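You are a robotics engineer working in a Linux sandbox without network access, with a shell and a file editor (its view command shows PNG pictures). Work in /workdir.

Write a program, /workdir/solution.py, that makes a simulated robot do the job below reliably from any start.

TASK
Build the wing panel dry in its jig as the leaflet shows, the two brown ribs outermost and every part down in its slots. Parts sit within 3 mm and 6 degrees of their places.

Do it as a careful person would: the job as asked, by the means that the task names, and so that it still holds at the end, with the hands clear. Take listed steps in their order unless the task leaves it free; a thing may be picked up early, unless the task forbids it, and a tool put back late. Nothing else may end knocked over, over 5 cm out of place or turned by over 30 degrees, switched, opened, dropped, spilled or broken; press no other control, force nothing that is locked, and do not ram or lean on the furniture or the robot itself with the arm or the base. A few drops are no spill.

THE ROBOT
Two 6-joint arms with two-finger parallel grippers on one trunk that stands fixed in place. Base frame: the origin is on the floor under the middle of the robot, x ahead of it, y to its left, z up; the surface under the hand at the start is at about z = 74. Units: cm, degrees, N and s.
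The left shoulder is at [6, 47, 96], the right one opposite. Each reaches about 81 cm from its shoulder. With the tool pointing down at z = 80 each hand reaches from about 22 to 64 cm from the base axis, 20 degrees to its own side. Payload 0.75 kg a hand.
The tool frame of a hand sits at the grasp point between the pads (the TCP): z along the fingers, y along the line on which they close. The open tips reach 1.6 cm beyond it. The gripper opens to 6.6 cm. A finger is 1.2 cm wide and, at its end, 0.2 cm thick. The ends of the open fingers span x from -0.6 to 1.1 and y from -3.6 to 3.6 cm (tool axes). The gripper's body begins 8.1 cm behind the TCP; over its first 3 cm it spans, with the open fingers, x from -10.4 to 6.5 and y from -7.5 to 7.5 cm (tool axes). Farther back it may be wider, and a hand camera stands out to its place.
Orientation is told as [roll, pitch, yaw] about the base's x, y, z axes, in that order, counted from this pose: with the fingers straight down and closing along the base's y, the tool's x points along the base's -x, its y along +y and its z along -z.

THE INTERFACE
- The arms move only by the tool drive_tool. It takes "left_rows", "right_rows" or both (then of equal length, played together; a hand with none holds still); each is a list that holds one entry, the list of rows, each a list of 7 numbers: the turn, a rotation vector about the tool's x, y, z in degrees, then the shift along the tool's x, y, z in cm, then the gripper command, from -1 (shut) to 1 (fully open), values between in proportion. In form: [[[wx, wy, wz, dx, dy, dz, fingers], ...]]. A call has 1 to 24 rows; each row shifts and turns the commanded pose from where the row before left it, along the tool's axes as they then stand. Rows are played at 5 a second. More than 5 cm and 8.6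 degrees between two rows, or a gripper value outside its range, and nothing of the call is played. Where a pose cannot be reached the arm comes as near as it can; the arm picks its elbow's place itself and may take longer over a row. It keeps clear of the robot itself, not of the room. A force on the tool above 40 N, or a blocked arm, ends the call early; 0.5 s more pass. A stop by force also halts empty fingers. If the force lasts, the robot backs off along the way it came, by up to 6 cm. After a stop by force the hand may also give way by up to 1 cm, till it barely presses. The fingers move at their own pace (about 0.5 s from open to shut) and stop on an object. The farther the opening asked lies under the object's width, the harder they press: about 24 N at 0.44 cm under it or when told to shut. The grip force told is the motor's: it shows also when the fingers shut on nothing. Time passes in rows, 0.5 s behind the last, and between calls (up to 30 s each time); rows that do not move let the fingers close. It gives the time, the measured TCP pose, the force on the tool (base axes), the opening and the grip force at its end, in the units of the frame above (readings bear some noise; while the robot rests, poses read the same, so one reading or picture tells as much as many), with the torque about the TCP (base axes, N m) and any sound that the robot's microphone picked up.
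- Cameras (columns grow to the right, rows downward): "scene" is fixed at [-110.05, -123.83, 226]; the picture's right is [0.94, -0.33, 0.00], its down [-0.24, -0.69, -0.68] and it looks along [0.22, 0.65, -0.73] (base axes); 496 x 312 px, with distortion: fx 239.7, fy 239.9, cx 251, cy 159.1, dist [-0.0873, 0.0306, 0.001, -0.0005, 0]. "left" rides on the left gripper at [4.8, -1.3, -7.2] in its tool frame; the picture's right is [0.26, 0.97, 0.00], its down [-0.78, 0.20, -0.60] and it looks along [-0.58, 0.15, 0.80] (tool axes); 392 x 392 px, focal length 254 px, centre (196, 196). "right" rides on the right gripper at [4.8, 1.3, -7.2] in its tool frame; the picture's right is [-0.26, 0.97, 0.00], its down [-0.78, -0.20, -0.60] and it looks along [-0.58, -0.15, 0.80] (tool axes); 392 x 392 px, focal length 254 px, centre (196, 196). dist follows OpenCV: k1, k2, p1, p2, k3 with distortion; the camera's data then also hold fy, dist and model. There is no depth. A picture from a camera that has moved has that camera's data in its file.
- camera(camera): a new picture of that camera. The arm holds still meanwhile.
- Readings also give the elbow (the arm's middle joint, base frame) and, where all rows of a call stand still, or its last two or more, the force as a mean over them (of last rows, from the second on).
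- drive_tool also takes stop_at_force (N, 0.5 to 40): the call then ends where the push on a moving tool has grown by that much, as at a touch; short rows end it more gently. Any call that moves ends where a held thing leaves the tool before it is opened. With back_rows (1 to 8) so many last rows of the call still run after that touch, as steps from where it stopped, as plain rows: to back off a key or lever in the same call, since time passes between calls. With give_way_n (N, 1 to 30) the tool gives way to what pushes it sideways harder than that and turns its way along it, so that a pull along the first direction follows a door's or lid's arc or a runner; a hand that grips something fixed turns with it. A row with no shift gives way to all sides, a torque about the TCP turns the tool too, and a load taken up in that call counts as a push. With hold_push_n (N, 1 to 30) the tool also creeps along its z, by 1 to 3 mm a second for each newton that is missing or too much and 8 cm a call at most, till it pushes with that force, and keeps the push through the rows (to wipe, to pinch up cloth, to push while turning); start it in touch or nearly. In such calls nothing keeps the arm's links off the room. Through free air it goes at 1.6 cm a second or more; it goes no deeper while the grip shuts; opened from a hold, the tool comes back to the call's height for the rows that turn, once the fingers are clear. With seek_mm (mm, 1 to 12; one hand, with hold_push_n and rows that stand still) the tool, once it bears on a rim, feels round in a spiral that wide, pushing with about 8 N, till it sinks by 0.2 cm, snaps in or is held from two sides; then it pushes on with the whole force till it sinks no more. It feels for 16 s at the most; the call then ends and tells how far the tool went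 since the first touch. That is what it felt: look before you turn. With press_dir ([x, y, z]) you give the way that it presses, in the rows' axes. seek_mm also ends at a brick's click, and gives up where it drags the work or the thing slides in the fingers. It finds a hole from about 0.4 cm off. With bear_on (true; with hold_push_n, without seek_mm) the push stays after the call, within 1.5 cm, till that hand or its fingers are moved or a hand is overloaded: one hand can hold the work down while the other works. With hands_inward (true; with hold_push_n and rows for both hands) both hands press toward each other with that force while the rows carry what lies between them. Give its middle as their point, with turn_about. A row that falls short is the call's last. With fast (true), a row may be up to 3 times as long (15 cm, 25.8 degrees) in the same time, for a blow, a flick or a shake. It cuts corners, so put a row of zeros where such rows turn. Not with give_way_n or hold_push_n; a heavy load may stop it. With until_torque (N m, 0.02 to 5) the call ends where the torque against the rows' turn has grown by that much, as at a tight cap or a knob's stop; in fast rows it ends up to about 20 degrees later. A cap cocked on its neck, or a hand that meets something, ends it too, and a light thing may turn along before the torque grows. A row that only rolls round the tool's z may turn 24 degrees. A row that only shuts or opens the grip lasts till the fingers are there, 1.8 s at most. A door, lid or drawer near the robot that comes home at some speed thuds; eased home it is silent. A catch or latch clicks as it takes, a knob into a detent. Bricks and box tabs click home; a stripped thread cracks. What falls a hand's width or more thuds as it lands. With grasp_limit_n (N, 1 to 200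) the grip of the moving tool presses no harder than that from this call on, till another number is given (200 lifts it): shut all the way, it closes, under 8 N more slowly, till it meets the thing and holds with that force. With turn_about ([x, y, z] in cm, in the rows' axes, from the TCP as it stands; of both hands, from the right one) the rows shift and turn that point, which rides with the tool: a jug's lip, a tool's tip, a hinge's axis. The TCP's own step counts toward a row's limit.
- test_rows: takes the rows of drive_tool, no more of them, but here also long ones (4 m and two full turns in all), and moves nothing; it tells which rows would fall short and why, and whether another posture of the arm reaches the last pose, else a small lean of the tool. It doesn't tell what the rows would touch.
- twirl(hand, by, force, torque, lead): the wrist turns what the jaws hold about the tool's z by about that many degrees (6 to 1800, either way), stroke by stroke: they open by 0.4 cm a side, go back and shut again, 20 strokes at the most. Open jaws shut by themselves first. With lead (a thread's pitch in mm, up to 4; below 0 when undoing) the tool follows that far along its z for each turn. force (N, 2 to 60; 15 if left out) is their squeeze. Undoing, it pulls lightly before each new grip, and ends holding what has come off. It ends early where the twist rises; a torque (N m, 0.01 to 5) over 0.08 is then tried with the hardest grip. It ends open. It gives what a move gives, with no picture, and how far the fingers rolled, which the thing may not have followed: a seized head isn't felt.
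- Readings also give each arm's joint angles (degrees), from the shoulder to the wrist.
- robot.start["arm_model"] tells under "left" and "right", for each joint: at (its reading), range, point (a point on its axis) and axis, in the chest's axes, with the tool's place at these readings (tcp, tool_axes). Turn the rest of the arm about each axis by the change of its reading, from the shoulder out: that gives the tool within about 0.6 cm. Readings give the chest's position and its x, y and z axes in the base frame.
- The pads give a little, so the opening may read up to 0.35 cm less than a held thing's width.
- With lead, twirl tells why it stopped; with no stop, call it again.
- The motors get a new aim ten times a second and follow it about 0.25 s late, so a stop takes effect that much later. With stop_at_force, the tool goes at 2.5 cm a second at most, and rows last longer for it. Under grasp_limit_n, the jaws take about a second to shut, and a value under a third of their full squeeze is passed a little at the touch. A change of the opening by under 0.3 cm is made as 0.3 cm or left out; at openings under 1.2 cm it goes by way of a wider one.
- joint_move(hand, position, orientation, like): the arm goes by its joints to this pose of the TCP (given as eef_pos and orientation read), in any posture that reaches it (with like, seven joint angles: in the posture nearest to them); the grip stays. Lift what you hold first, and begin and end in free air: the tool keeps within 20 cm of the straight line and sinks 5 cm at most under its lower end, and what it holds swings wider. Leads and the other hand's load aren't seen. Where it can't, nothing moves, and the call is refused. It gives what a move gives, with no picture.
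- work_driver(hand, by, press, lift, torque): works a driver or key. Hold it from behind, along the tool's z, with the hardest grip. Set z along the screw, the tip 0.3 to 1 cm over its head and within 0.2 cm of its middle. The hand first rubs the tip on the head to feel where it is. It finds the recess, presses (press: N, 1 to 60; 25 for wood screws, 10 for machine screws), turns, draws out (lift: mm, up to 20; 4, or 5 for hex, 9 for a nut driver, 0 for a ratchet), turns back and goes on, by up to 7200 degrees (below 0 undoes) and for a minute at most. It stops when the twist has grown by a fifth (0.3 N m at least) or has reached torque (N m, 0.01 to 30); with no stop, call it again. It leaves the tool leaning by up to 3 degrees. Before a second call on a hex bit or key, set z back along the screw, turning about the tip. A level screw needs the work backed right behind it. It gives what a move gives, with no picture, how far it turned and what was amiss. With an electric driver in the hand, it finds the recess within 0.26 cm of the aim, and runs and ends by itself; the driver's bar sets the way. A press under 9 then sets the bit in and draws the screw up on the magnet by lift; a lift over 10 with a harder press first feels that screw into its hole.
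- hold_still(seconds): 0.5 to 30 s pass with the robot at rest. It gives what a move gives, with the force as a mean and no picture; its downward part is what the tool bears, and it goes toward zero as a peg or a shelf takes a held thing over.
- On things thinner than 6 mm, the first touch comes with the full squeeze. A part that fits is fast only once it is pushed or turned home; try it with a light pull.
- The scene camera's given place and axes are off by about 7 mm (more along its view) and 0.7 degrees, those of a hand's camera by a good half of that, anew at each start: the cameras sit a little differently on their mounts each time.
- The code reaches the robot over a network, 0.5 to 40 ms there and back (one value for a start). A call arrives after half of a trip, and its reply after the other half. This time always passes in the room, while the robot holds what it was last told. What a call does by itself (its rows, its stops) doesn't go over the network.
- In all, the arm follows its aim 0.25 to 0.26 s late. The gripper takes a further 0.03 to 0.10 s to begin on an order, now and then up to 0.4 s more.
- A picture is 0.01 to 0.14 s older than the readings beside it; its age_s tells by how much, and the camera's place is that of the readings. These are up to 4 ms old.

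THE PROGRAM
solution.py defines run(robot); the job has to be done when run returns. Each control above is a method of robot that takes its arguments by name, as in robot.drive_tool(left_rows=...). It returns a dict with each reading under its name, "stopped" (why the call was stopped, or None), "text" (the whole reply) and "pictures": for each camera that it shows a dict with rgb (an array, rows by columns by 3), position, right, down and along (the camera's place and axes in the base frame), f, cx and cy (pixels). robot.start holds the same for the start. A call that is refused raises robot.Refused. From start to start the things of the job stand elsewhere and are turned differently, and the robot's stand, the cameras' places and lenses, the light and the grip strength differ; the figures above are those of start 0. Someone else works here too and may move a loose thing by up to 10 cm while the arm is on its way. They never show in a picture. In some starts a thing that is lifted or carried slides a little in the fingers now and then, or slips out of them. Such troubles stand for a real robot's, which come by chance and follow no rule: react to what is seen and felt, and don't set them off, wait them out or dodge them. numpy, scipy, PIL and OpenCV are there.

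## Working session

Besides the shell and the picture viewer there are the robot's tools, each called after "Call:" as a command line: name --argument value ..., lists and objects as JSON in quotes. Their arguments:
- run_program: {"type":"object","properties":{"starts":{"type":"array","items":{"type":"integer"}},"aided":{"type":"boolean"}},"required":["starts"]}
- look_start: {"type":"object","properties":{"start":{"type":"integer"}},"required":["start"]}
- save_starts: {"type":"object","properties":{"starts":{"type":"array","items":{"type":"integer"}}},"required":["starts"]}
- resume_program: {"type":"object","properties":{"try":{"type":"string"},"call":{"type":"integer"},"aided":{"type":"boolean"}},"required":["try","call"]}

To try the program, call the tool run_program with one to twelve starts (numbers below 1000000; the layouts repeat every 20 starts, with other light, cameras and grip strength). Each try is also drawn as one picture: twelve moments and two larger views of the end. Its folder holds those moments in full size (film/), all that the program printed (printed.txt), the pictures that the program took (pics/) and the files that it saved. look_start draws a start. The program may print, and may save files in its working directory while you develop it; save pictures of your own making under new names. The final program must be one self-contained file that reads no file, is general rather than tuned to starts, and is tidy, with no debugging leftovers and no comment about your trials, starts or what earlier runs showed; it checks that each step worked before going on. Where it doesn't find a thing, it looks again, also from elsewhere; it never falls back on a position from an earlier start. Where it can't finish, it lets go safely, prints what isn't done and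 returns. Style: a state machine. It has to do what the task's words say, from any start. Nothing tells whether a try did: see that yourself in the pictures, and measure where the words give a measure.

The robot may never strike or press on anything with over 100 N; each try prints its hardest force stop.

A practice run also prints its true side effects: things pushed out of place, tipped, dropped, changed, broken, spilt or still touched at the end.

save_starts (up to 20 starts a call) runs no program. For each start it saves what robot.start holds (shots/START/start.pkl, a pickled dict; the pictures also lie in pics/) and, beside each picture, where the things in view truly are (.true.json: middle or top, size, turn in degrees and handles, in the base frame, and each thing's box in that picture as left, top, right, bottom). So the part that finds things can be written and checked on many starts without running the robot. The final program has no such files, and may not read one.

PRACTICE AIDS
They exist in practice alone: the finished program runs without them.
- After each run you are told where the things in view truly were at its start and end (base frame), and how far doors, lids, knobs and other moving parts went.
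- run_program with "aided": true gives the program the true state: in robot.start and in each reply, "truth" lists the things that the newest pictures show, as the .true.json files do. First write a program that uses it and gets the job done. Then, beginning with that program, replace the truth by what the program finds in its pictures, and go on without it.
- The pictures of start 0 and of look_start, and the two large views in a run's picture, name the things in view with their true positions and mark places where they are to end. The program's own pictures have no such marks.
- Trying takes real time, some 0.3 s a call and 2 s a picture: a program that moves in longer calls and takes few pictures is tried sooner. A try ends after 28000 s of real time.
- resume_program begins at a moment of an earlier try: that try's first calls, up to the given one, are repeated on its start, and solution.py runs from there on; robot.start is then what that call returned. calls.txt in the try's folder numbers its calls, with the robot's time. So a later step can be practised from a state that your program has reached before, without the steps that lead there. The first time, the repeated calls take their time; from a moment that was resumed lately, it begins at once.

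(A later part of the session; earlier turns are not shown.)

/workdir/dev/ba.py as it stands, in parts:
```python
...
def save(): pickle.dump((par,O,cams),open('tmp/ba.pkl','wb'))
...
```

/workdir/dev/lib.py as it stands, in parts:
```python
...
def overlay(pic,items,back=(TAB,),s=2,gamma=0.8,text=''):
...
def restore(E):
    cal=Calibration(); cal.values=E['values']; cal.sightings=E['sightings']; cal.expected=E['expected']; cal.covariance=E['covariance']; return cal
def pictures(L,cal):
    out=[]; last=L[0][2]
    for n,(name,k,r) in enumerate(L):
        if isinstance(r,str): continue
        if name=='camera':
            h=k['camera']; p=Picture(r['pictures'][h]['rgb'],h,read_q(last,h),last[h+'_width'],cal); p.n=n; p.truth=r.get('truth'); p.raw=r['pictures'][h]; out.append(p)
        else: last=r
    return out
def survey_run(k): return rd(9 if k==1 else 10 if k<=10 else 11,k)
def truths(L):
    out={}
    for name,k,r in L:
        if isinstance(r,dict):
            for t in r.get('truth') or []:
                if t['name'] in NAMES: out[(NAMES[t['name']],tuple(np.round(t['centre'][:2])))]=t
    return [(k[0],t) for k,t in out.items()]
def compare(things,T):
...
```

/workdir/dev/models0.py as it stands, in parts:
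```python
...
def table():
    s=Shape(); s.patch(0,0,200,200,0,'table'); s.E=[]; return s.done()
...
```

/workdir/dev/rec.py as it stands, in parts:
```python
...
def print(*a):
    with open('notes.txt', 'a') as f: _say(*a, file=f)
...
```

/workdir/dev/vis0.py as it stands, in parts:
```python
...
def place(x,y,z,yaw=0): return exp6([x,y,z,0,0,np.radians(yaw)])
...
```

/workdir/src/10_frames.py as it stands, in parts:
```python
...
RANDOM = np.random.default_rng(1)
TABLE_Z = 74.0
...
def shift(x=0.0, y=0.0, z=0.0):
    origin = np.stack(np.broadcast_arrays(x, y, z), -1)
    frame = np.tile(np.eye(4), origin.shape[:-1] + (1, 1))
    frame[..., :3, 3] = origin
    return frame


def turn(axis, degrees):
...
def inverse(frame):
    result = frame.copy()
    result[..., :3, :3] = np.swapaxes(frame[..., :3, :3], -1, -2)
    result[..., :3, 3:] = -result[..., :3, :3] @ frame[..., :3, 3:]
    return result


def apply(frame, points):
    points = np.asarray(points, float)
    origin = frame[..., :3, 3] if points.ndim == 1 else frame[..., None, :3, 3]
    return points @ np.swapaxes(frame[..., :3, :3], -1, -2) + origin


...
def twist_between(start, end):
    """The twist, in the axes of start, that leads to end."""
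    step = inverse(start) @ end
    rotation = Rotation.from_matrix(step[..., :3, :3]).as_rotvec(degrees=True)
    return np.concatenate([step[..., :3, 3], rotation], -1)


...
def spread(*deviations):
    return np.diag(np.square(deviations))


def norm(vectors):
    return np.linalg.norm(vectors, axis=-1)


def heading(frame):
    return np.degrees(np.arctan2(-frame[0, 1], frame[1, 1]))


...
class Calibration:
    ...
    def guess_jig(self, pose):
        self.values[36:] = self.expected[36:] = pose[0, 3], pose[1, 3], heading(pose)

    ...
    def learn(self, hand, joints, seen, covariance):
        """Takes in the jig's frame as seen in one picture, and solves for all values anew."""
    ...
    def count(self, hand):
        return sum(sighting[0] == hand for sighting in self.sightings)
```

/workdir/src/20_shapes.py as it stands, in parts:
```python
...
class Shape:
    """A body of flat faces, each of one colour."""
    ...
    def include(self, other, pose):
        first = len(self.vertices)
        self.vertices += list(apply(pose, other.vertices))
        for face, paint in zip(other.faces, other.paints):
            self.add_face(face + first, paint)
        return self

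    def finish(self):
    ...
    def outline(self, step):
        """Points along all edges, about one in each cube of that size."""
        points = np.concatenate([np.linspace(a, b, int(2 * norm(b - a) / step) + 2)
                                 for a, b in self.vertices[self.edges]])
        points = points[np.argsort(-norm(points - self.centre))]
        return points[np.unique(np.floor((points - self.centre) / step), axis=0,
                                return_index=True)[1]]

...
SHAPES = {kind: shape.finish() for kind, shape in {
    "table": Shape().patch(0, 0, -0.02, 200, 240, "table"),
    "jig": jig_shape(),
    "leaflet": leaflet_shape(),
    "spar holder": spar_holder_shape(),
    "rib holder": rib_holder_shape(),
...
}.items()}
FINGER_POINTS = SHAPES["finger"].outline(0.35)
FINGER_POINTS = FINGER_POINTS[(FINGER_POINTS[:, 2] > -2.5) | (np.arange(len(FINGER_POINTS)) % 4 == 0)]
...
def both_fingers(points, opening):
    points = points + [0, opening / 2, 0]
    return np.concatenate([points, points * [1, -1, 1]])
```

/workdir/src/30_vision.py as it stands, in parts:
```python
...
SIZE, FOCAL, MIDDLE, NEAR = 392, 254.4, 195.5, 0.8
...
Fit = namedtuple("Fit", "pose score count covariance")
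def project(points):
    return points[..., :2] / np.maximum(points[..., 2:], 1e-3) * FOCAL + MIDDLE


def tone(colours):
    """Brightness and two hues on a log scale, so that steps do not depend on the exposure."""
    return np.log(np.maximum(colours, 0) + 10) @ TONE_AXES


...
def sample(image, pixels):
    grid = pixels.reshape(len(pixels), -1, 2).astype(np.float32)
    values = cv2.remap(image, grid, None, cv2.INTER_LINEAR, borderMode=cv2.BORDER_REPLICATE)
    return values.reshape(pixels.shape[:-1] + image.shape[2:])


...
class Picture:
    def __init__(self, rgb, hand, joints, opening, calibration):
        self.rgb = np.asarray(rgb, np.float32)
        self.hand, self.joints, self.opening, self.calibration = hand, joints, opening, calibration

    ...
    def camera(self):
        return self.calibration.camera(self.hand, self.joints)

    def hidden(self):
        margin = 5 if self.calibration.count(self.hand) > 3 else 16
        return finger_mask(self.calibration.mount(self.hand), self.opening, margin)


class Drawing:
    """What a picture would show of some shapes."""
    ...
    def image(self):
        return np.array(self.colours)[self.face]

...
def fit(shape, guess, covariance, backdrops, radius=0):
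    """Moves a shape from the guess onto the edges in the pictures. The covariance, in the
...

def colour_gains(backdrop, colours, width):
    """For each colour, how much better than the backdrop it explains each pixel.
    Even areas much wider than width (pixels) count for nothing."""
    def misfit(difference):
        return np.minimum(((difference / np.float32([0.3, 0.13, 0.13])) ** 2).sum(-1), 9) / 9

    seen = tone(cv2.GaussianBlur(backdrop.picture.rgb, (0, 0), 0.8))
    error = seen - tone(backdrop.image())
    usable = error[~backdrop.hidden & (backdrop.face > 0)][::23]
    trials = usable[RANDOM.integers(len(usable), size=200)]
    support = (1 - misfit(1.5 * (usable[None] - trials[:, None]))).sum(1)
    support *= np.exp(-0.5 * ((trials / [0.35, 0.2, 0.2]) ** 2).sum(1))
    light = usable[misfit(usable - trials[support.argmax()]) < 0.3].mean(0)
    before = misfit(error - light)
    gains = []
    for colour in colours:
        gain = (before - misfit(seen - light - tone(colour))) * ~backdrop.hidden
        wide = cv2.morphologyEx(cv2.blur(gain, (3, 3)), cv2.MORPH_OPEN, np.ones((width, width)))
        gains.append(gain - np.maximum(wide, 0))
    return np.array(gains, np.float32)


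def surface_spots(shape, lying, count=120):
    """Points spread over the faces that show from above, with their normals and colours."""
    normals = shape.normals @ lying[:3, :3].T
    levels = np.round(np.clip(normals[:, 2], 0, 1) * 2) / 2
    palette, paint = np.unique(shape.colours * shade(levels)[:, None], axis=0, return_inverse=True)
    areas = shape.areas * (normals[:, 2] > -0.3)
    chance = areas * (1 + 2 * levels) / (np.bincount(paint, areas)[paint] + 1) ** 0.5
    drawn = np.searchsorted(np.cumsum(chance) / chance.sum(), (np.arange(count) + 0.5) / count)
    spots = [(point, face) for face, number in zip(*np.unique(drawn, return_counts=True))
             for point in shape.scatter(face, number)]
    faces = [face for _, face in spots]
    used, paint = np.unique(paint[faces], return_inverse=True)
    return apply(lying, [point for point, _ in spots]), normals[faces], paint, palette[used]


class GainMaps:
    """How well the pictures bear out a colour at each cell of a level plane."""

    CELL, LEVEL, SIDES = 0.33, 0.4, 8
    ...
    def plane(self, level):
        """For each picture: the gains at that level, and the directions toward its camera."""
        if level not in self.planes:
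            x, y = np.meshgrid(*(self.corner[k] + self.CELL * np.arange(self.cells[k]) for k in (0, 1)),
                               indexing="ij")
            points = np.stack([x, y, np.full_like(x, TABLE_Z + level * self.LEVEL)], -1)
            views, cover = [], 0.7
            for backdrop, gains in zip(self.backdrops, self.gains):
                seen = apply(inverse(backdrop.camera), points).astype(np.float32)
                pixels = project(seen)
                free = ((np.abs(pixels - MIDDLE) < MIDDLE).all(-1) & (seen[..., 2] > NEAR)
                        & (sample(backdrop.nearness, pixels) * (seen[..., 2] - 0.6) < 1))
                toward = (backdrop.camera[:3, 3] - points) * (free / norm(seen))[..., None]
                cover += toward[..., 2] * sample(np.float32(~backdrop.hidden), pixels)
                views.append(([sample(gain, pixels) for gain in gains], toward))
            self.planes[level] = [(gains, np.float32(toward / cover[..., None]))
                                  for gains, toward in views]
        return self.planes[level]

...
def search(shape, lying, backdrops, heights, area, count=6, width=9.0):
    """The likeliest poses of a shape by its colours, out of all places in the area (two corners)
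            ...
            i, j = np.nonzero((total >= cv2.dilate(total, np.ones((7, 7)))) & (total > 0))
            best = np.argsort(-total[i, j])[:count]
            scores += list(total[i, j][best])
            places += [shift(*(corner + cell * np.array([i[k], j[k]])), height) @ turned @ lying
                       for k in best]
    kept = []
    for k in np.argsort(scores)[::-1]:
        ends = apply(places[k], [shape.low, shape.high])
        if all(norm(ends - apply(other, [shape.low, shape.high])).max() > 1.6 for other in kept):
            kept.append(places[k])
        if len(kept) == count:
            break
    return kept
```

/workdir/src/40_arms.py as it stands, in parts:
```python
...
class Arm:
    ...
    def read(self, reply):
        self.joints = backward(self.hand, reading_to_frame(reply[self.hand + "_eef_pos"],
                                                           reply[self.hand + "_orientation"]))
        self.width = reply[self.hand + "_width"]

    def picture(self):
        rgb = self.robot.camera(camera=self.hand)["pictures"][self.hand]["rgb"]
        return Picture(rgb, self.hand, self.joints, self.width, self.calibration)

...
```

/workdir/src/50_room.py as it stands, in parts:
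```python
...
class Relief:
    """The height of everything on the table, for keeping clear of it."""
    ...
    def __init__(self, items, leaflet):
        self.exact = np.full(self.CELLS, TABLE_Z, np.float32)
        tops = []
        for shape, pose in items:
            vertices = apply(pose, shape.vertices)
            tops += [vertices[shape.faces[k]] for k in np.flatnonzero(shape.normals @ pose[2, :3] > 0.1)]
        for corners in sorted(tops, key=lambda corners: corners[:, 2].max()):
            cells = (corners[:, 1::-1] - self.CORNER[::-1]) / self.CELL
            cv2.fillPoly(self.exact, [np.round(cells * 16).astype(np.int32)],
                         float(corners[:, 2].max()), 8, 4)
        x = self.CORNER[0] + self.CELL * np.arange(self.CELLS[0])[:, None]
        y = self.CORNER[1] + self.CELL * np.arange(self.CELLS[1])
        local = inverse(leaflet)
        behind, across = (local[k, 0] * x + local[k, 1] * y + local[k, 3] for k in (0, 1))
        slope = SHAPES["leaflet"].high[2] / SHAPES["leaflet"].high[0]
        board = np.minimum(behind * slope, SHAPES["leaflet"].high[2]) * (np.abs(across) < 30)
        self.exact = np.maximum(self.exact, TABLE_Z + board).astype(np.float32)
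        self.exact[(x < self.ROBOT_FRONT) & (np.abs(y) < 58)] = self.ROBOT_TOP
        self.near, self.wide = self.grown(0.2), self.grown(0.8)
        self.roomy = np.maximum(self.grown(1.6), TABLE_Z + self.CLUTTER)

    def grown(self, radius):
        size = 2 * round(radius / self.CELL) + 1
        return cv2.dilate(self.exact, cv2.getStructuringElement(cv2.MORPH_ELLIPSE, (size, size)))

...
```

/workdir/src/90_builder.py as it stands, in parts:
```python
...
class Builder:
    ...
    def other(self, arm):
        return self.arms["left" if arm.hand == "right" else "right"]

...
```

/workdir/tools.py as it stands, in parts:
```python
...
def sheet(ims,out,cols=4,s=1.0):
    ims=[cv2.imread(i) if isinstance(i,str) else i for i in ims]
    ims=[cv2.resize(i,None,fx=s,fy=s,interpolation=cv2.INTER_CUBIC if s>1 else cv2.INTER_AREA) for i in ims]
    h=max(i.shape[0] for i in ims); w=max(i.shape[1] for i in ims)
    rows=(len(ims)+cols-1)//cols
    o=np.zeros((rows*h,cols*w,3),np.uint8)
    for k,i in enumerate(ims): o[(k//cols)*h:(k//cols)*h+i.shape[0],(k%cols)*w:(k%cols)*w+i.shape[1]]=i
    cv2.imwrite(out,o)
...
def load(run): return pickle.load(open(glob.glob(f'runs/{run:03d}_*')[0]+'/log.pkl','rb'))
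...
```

View /workdir/tmp/a.png

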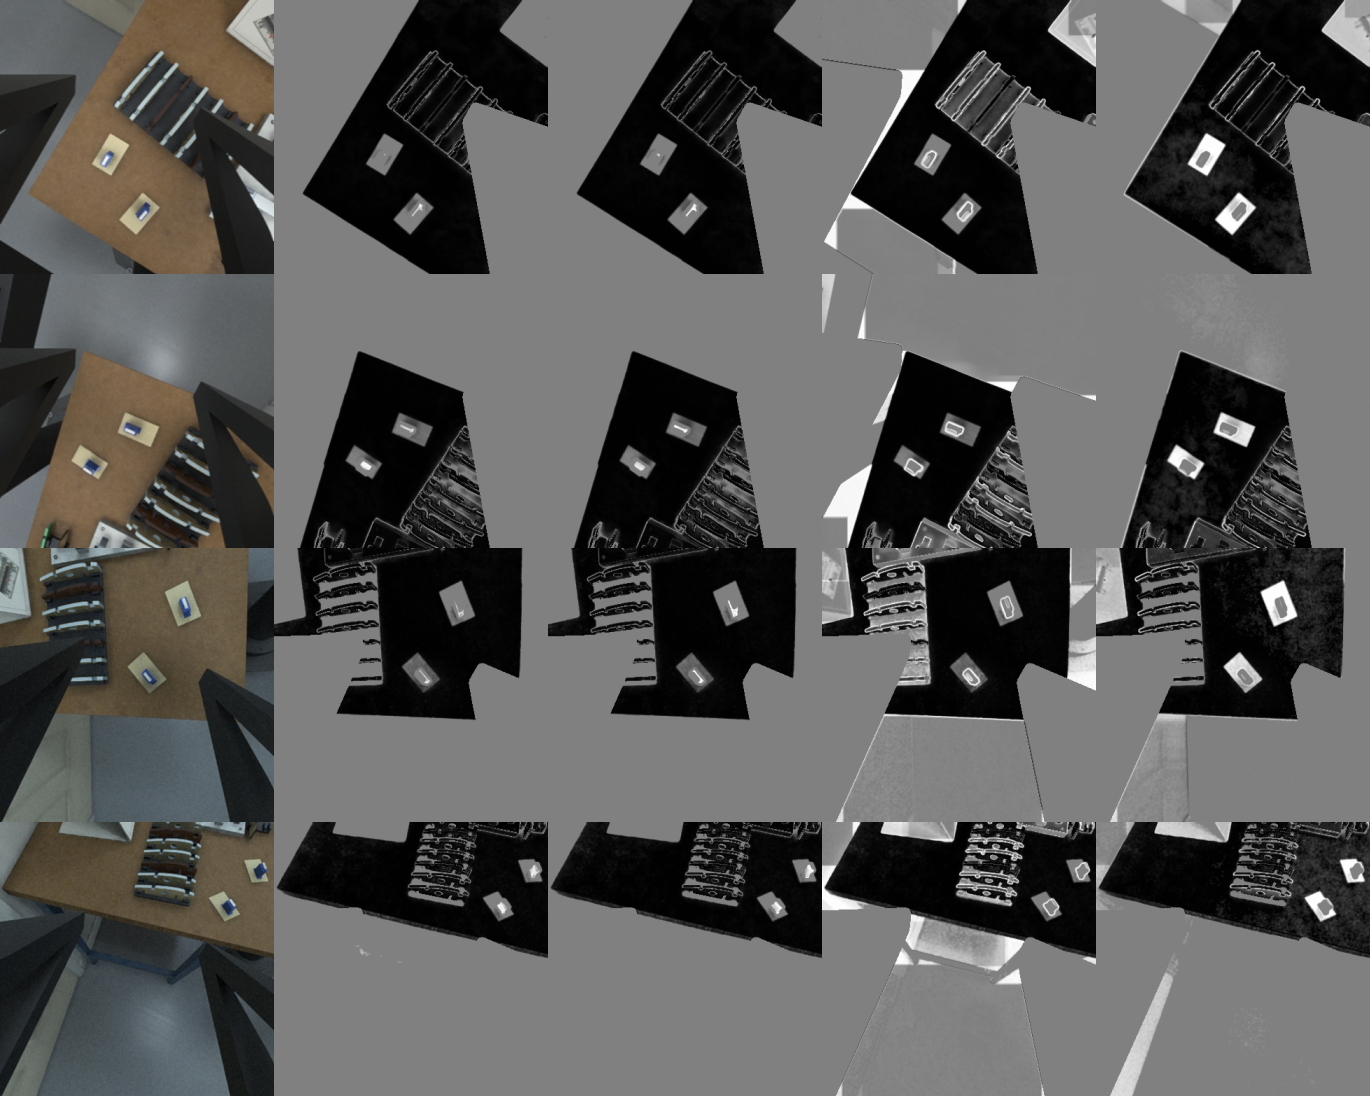

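```bash
cd /workdir && rm -rf tmp_old && python3 - <<'E'
p='src/30_vision.py'; s=open(p).read()
a=s.index('def colour_gains('); b=s.index('def surface_spots(')
s=s[:a]+'''def misfit(difference):
    return np.minimum(((difference / np.float32([0.3, 0.13, 0.13])) ** 2).sum(-1), 9) / 9


def true_tones(backdrop):
    """The picture's tones without the camera's cast, and how ill the backdrop explains them."""
    seen = tone(cv2.GaussianBlur(backdrop.picture.rgb, (0, 0), 0.8))
    error = seen - tone(backdrop.image())
    usable = error[~backdrop.hidden & (backdrop.face > 0)][::23]
    trials = usable[RANDOM.integers(len(usable), size=200)]
    support = (1 - misfit(1.5 * (usable[None] - trials[:, None]))).sum(1)
    support *= np.exp(-0.5 * ((trials / [0.35, 0.2, 0.2]) ** 2).sum(1))
    cast = usable[misfit(usable - trials[support.argmax()]) < 0.3].mean(0)
    return seen - cast, misfit(error - cast)


def colour_gains(backdrop, colours, width):
    """For each colour, how much better than the backdrop it explains each pixel.
    Even areas much wider than width (pixels) count for nothing."""
    seen, unexplained = true_tones(backdrop)
    gains = []
    for colour in colours:
        gain = (unexplained - misfit(seen - tone(colour))) * ~backdrop.hidden
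        wide = cv2.morphologyEx(cv2.blur(gain, (3, 3)), cv2.MORPH_OPEN, np.ones((width, width)))
        gains.append(gain - np.maximum(wide, 0))
    return np.array(gains, np.float32)


def in_sight(backdrop, points):
    """The pixels of some points, and whether they lie within the picture and behind no shape."""
    seen = apply(inverse(backdrop.camera), points).astype(np.float32)
    pixels = project(seen)
    return pixels, ((np.abs(pixels - MIDDLE) < MIDDLE).all(-1) & (seen[..., 2] > NEAR)
                    & (sample(backdrop.nearness, pixels) * (seen[..., 2] - 0.6) < 1))


'''+s[b:]
s=s.replace('''                seen = apply(inverse(backdrop.camera), points).astype(np.float32)
                pixels = project(seen)
                free = ((np.abs(pixels - MIDDLE) < MIDDLE).all(-1) & (seen[..., 2] > NEAR)
                        & (sample(backdrop.nearness, pixels) * (seen[..., 2] - 0.6) < 1))
                toward = (backdrop.camera[:3, 3] - points) * (free / norm(seen))[..., None]
''','''                pixels, free = in_sight(backdrop, points)
                toward = backdrop.camera[:3, 3] - points
                toward *= (free / norm(toward))[..., None]
''')
s=s.replace('''        if all(norm(ends - apply(other, [shape.low, shape.high])).max() > 1.6 for other in kept):
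            kept.append(places[k])
''','''        apart = [norm(ends - apply(other, [shape.low, shape.high])).max() for other in kept]
        if min(apart, default=9) > 1.6 and sum(distance < 4 for distance in apart) < 2:
            kept.append(places[k])
''')
s=s.replace('''    def __init__(self, rgb, hand, joints, opening, calibration):
        self.rgb = np.asarray(rgb, np.float32)
''','''    def __init__(self, rgb, hand, joints, opening, calibration):
        self.rgb, self.intruders = np.asarray(rgb, np.float32), []
''')
open(p,'w').write(s)

p='src/20_shapes.py'; s=open(p).read()
s=s.replace('''    points = points + [0, opening / 2, 0]
    return np.concatenate([points, points * [1, -1, 1]])
''','''    points = points + np.multiply.outer(opening, [[0, 0.5, 0]])
    return np.concatenate([points, points * [1, -1, 1]], -2)


def hand_items(tool, opening):
    mirrored = np.diag([1.0, -1, 1, 1])
    return [(SHAPES["hand"], tool), (SHAPES["finger"], tool @ shift(y=opening / 2)),
            (SHAPES["finger"], tool @ mirrored @ shift(y=opening / 2))]
''')
open(p,'w').write(s)
E
cat > src/60_bench.py <<'E'


# ---------------------------------------------------------------- the bench

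KIT = {"spar holder": 1, "rib holder": 1, "strip holder": 1, "trailing edge": 1, "leading edge": 1,
       "main spar": 1, "rear spar": 1, "carbon tube": 1, "stringer": 1, "foam rib": 5,
       "end rib": 2, "servo mount": 2}
SLOTS = {"spar holder": [(("main spar", "rear spar"), shift(2, 0, 0.58)),
                         (("rear spar", "main spar"), shift(-2, 0, 0.58))],
         "rib holder": [(("foam rib", "end rib"), shift(0, 3.5 * k, 0.58)) for k in range(-3, 4)],
         "strip holder": [(("carbon tube",), shift(8.2, 0, 1.4)), (("stringer",), shift(4.2, 0, 1.4)),
                          (("leading edge",), shift(-0.55, 0, 1.4)),
                          (("trailing edge",), shift(-6.8, 0, 1.4))]}
HALF_TURN = turn("z", 180)
SURE = 0.3


class Thing:
    def __init__(self, kind, pose):
        self.kind, self.shape, self.pose = kind, SHAPES[kind], pose
        self.length = norm(self.shape.high - self.shape.low)
        self.seat = None

    @property
    def middle(self):
        return apply(self.pose, self.shape.centre)


def filled(holder):
    """A holder as one shape with the parts that it is made for."""
    shape = Shape().include(SHAPES[holder], np.eye(4))
    for kinds, slot in SLOTS[holder]:
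        if kinds[0] != "trailing edge":
            shape.include(SHAPES[kinds[0]], slot)
    return shape.finish()


def showing(backdrops, shape, pose, count=3):
    """The backdrops that show the most of a shape."""
    points = apply(pose, shape.outline(2.0))

    def worth(backdrop):
        seen = apply(inverse(backdrop.camera), points)
        x, y = np.round(project(seen)).astype(int).T
        inside = (x >= 0) & (x < SIZE) & (y >= 0) & (y < SIZE)
        return (~backdrop.hidden[y[inside], x[inside]] / norm(seen[inside])).sum()

    return [b for b in sorted(backdrops, key=worth, reverse=True)[:count] if worth(b) > 0]


def strength(result):
    return (result.score - 0.2) * result.count ** 0.5


def is_sure(result):
    return result.score > SURE and result.count > 30


def best_fit(shape, guesses, doubt, backdrops, radius):
    results = [fit(shape, guess, doubt, showing(backdrops, shape, guess), radius) for guess in guesses]
    return max(results, key=strength, default=Fit(None, 0, 0, None))


class Bench:
    """What is known of the things on the table."""

    LEAFLET_X = 11.0

    def __init__(self, calibration):
        self.calibration, self.things = calibration, []
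        self.bare = np.zeros(Relief.CELLS, np.float32)

    def area(self):
        """The part of the table, around the jig, where the kit may be."""
        x, y = self.calibration.jig()[:2, 3]
        return np.array([(24, y - 54), (x + 18, y + 52)])

    def items(self, *left_out):
        items = [(SHAPES["jig"], self.calibration.jig())] if self.calibration.sightings else []
        return items + [(thing.shape, thing.pose) for thing in self.things if thing not in left_out]

    def relief(self, *left_out):
        jig = self.calibration.jig() if self.calibration.sightings else shift(50, -8, TABLE_Z)
        return Relief(self.items(*left_out), jig @ shift(self.LEAFLET_X))

    def backdrops(self, pictures, *left_out):
        items = [TABLE] + self.items(*left_out)
        return [Drawing(picture, items + picture.intruders) for picture in pictures]

    def missing(self, kind):
        return KIT[kind] - sum(thing.kind == kind for thing in self.things)

    def find_jig(self, picture):
        """Searches one picture for the jig, with a camera that is still off by some degrees."""
        shape, backdrops, doubt = SHAPES["jig"], self.backdrops([picture]), spread(1.5, 1.5, 1, 3, 3, 3)
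        guesses = search(shape, np.eye(4), backdrops, [TABLE_Z], ((38, -40), (68, 30)), 16, 36)
        best = best_fit(shape, [g for g in guesses if abs(heading(g)) < 45][:6], doubt, backdrops, 30)
        if best.count:
            best = best_fit(shape, best.pose @ shift(y=np.arange(-10, 11, 5)), doubt, backdrops, 20)
        if best.score < SURE or best.count < 200:
            return False
        self.calibration.guess_jig(best.pose)
        self.calibration.learn(picture.hand, picture.joints, inverse(picture.camera) @ best.pose,
                               best.covariance)
        return True

    def learn_from(self, picture):
        """Improves the calibration by the jig in a picture; tells whether that showed it."""
        calibration = self.calibration
        backdrops = [Drawing(picture, [TABLE] + self.items()[1:] + picture.intruders)]
        doubt = calibration.doubt(picture.hand, picture.joints)
        radius = 40 if calibration.count(picture.hand) < 3 else 16
        best = Fit(None, 0, 0, None)
        for widening in (1, 2, 4)[:3 if radius == 40 else 1]:
            best = max(best, fit(SHAPES["jig"], calibration.jig(), doubt * widening + spread(*[0.2] * 6),
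                                 backdrops, radius), key=strength)
            if best.score > 0.5:
                break
        if best.score < SURE or best.count < 150:
            return False
        best = fit(SHAPES["jig"], best.pose, spread(2, 2, 2, 5, 5, 5), backdrops)
        calibration.learn(picture.hand, picture.joints, inverse(picture.camera) @ best.pose,
                          best.covariance)
        return True

    def review(self, pictures, area):
        """Checks the loose things against new pictures, and searches the area for missing ones."""
        for thing in [thing for thing in self.things if thing.seat is None]:
            result = best_fit(thing.shape, [thing.pose], spread(0.2, 0.2, 0.1, 0.5, 0.5, 0.5),
                              self.backdrops(pictures, thing), 0)
            if result.count > 60 and result.score < SURE:
                self.things.remove(thing)
        for kind in KIT:
            find = self.find_holder if kind in SLOTS else self.find_part
            while self.missing(kind) and find(kind, pictures, area):
                pass
        self.map_bare_table(pictures)

    def add(self, kind, result):
        """Takes a match as a new thing, if it is a sure one and no other thing is in its place."""
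        thing = Thing(kind, result.pose)
        if not is_sure(result) or any(norm(other.middle - thing.middle) < 1.0 for other in self.things
                                      if (other.kind in SLOTS) == (kind in SLOTS)):
            return None
        self.things.append(thing)
        return thing

    def find_holder(self, kind, pictures, area):
        backdrops, doubt = self.backdrops(pictures), spread(0.4, 0.6, 0.05, 0.1, 0.1, 2)
        for shape in (filled(kind), SHAPES[kind]):
            guesses = search(shape, np.eye(4), backdrops, [TABLE_Z], area, 4)
            result = best_fit(shape, guesses, doubt, backdrops, 12)
            if result.score < 0.7 * SURE:
                continue
            pitch = 5 if kind == "spar holder" else 3.5
            result = best_fit(shape, result.pose @ shift(y=[-pitch, 0, pitch]), doubt, backdrops, 8)
            holder = Thing(kind, result.pose)
            self.things.append(holder)
            parts = self.find_in_slots(holder, pictures)
            self.things.remove(holder)
            result = best_fit(holder.shape, [holder.pose], doubt / 9, self.backdrops(pictures), 0)
            if self.add(kind, result._replace(score=result.score + 0.05 * len(parts))):
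                return True
        return False

    def find_in_slots(self, holder, pictures):
        """Finds out which part, if any, stands in each place where a holder is meant to have one."""
        slots = [(kinds, Thing(kinds[0], holder.pose @ slot)) for kinds, slot in SLOTS[holder.kind]]
        slots = [(kinds, stand_in) for kinds, stand_in in slots
                 if all(norm(thing.middle - stand_in.middle) > 1 for thing in self.things
                        if thing is not holder)]
        self.things += [stand_in for _, stand_in in slots]
        doubt, parts = spread(0.1, 0.1, 0.05, 0.3, 0.3, 0.3), []
        for kinds, stand_in in slots:
            self.things.remove(stand_in)
            backdrops = showing(self.backdrops(pictures), stand_in.shape, stand_in.pose)
            guesses = [stand_in.pose, stand_in.pose @ HALF_TURN]
            results = {kind: best_fit(SHAPES[kind], guesses, doubt, backdrops, 0) for kind in kinds}
            kind = max(kinds, key=lambda kind: strength(results[kind]))
            if results[kind].count and sum(part.kind == kind for part in parts) < KIT[kind]:
                parts += filter(None, [self.add(kind, results[kind])])
        return parts

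    def match(self, kind, backdrops, area, hints=()):
        """The best match of a part within an area, whichever way round it stands."""
        shape = SHAPES[kind]
        doubt = spread(0.4, 0.8, 0.4, 2, 8, 60 / norm(shape.high - shape.low))
        guesses = search(shape, np.eye(4), backdrops, TABLE_Z + np.array([0, 0.6, 1.4]), area, 6, 6.0)
        result = best_fit(shape, [*hints, *guesses], doubt, backdrops, 12)
        if result.count:
            result = max(result, best_fit(shape, [result.pose @ HALF_TURN], doubt, backdrops, 12),
                         key=strength)
        return result

    def find_part(self, kind, pictures, area):
        result = self.match(kind, self.backdrops(pictures), area)
        return result.count and self.add(kind, result)

    def map_bare_table(self, pictures):
        """Marks where the pictures show nothing but the table top."""
        x, y = Relief.centres()
        points = np.stack(np.broadcast_arrays(x, y, TABLE_Z), -1)
        votes = np.zeros(Relief.CELLS, np.float32)
        for backdrop in self.backdrops(pictures):
            pixels, free = in_sight(backdrop, points)
            vote = np.float32(0.5 - true_tones(backdrop)[1]) * ~backdrop.hidden * (backdrop.face == 1)
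            votes += free * sample(vote, pixels)
        self.bare = np.where(votes == 0, self.bare, votes)
E
python3 - <<'E'
p='/workdir/src/20_shapes.py'; s=open(p).read()
s=s.replace('FINGER_POINTS = SHAPES["finger"].outline(0.35)','TABLE = SHAPES["table"], shift(50, 0, TABLE_Z)\nFINGER_POINTS = SHAPES["finger"].outline(0.35)')
open(p,'w').write(s)
p='/workdir/src/50_room.py'; s=open(p).read()
s=s.replace('''        x = self.CORNER[0] + self.CELL * np.arange(self.CELLS[0])[:, None]
        y = self.CORNER[1] + self.CELL * np.arange(self.CELLS[1])
''','''        x, y = self.centres()
''').replace('''    def grown(self''','''    @classmethod
    def centres(cls):
        return (cls.CORNER[0] + cls.CELL * np.arange(cls.CELLS[0])[:, None],
                cls.CORNER[1] + cls.CELL * np.arange(cls.CELLS[1]))

    def grown(self''')
open(p,'w').write(s)
E
cat > dev/t_find.py <<'E'
from lib import *
for k in map(int,sys.argv[1:]):
    L,E=survey_run(k); cal=restore(E); P=pictures(L,cal)[-10:]; b=Bench(cal); t=time.time()
    b.review(P,b.area())
    out=[]
    for j,(th,c) in enumerate(zip(b.things,compare(b.things,truths(L)))):
        bad=c[1] is None or abs(c[1]).max()>0.3 or abs(c[2])>1.5
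        if bad: out.append(f"BAD {th.kind[:7]}"+(f' {c[1]} {c[2]:.1f}' if c[1] is not None else ''))
    print(k,'; '.join(out),{kk:b.missing(kk) for kk in KIT if b.missing(kk)},round(time.time()-t))
    pickle.dump([(th.kind,th.pose) for th in b.things],open(f'tmp/things{k}.pkl','wb')); np.save(f'tmp/bare{k}.npy',b.bare)
E
timeout 578 dev/par dev/t_find.py
```

```text
0  {} 41
2  {} 40
4 BAD trailin [-8.72 -0.51 -0.17] 0.9 {} 34
6  {} 43
8 BAD carbon  [-17.22  -4.05  -1.58] -78.8 {} 45
10  {} 37
12  {} 41
14 BAD carbon  [ 0.36  0.06 -0.09] -0.5 {} 46
16  {} 35
18 BAD trailin [ 0.    0.05 -0.16] -179.9 {} 33
1 BAD leading [-2.51 -0.2  -0.09] -0.1 {} 41
3  {} 41
5  {} 38
7  {} 36
9  {} 45
11  {} 39
13  {} 44
15  {} 39
17  {} 38
19  {} 35
```

```bash
cd /workdir && cat > tmp/v.py <<'E'
import sys; sys.path.insert(0,'dev')
from lib import *
out=[]
for k in map(int,sys.argv[1:]):
    L,E=survey_run(k); cal=restore(E); P=pictures(L,cal)[-10:]; b=Bench(cal)
    b.things=[Thing(a,c) for a,c in pickle.load(open(f'tmp/things{k}.pkl','rb'))]
    h=[t for t in b.things if t.kind=='strip holder'][0]
    for B in showing(b.backdrops(P),h.shape,h.pose): out.append(overlay(B.picture,b.items(),s=1.3))
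    for t in b.things:
        if t.kind in('carbon tube','trailing edge'):
            r=best_fit(t.shape,[t.pose],spread(.1,.1,.1,.3,.3,.3),b.backdrops(P,t),0); print(k,t.kind,twist_between(h.pose,t.pose),r.score,r.count)
            r=b.match(t.kind,b.backdrops(P,t),t.middle[:2]+[[-11],[11]],[t.pose]); print('   again',twist_between(h.pose,r.pose),r.score,r.count)
    print([(kind,t['centre'],t['yaw']) for kind,t in truths(L) if kind in('carbon tube','strip holder')])
sheet(out,'tmp/a.png',3,1.0)
E
python3 tmp/v.py 8 14 18
```

```text
8 trailing edge [ -12.48  -16.27    0.09   -2.24   -0.69 -129.57] 0.6513822649033563 522
   again [ -12.46  -16.25    0.12   -2.22   -0.27 -129.74] 0.6810125349650866 508
8 carbon tube [  1.11  16.13  -0.16   1.96   1.92 -78.45] 0.15044347706036676 121
   again [  1.11  16.13  -0.16   1.96   1.92 -78.45] 0.0 0
[('carbon tube', [47.0, -32.4, 75.9], -11.0), ('strip holder', [45.4, -40.5, 75.0], -101.0)]
14 trailing edge [-12.44  -4.3    0.81   2.29  -1.49 -27.61] 0.7801085728681433 295
   again [-12.44  -4.3    0.81   2.28  -1.47 -27.63] 0.7810635023377261 296
14 carbon tube [  8.18  -0.33   1.37  -0.19   0.33 179.83] 0.6998776591874032 56
   again [  8.18  -0.34   1.38  -0.    -0.1  179.99] 0.6524000135974437 73
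[('carbon tube', [58.3, -30.3, 75.9], 10.0), ('strip holder', [59.7, -38.3, 75.0], -80.0)]
18 carbon tube [ 8.18 -0.01  1.39  0.04 -0.   -0.12] 0.46021810021241255 30
   again [ 8.2  -5.25  1.25  0.19 -0.24 -0.14] 0.4808366609088563 52
18 trailing edge [ -9.92  -4.11   0.81  -2.8  -30.76 -20.11] 0.6791064443507763 333
   again [ -9.91  -4.1    0.81  -2.85 -31.15 -20.1 ] 0.6841348158573203 336
[('carbon tube', [50.0, -27.2, 75.9], 9.0), ('strip holder', [51.3, -35.3, 75.0], -81.0)]
```

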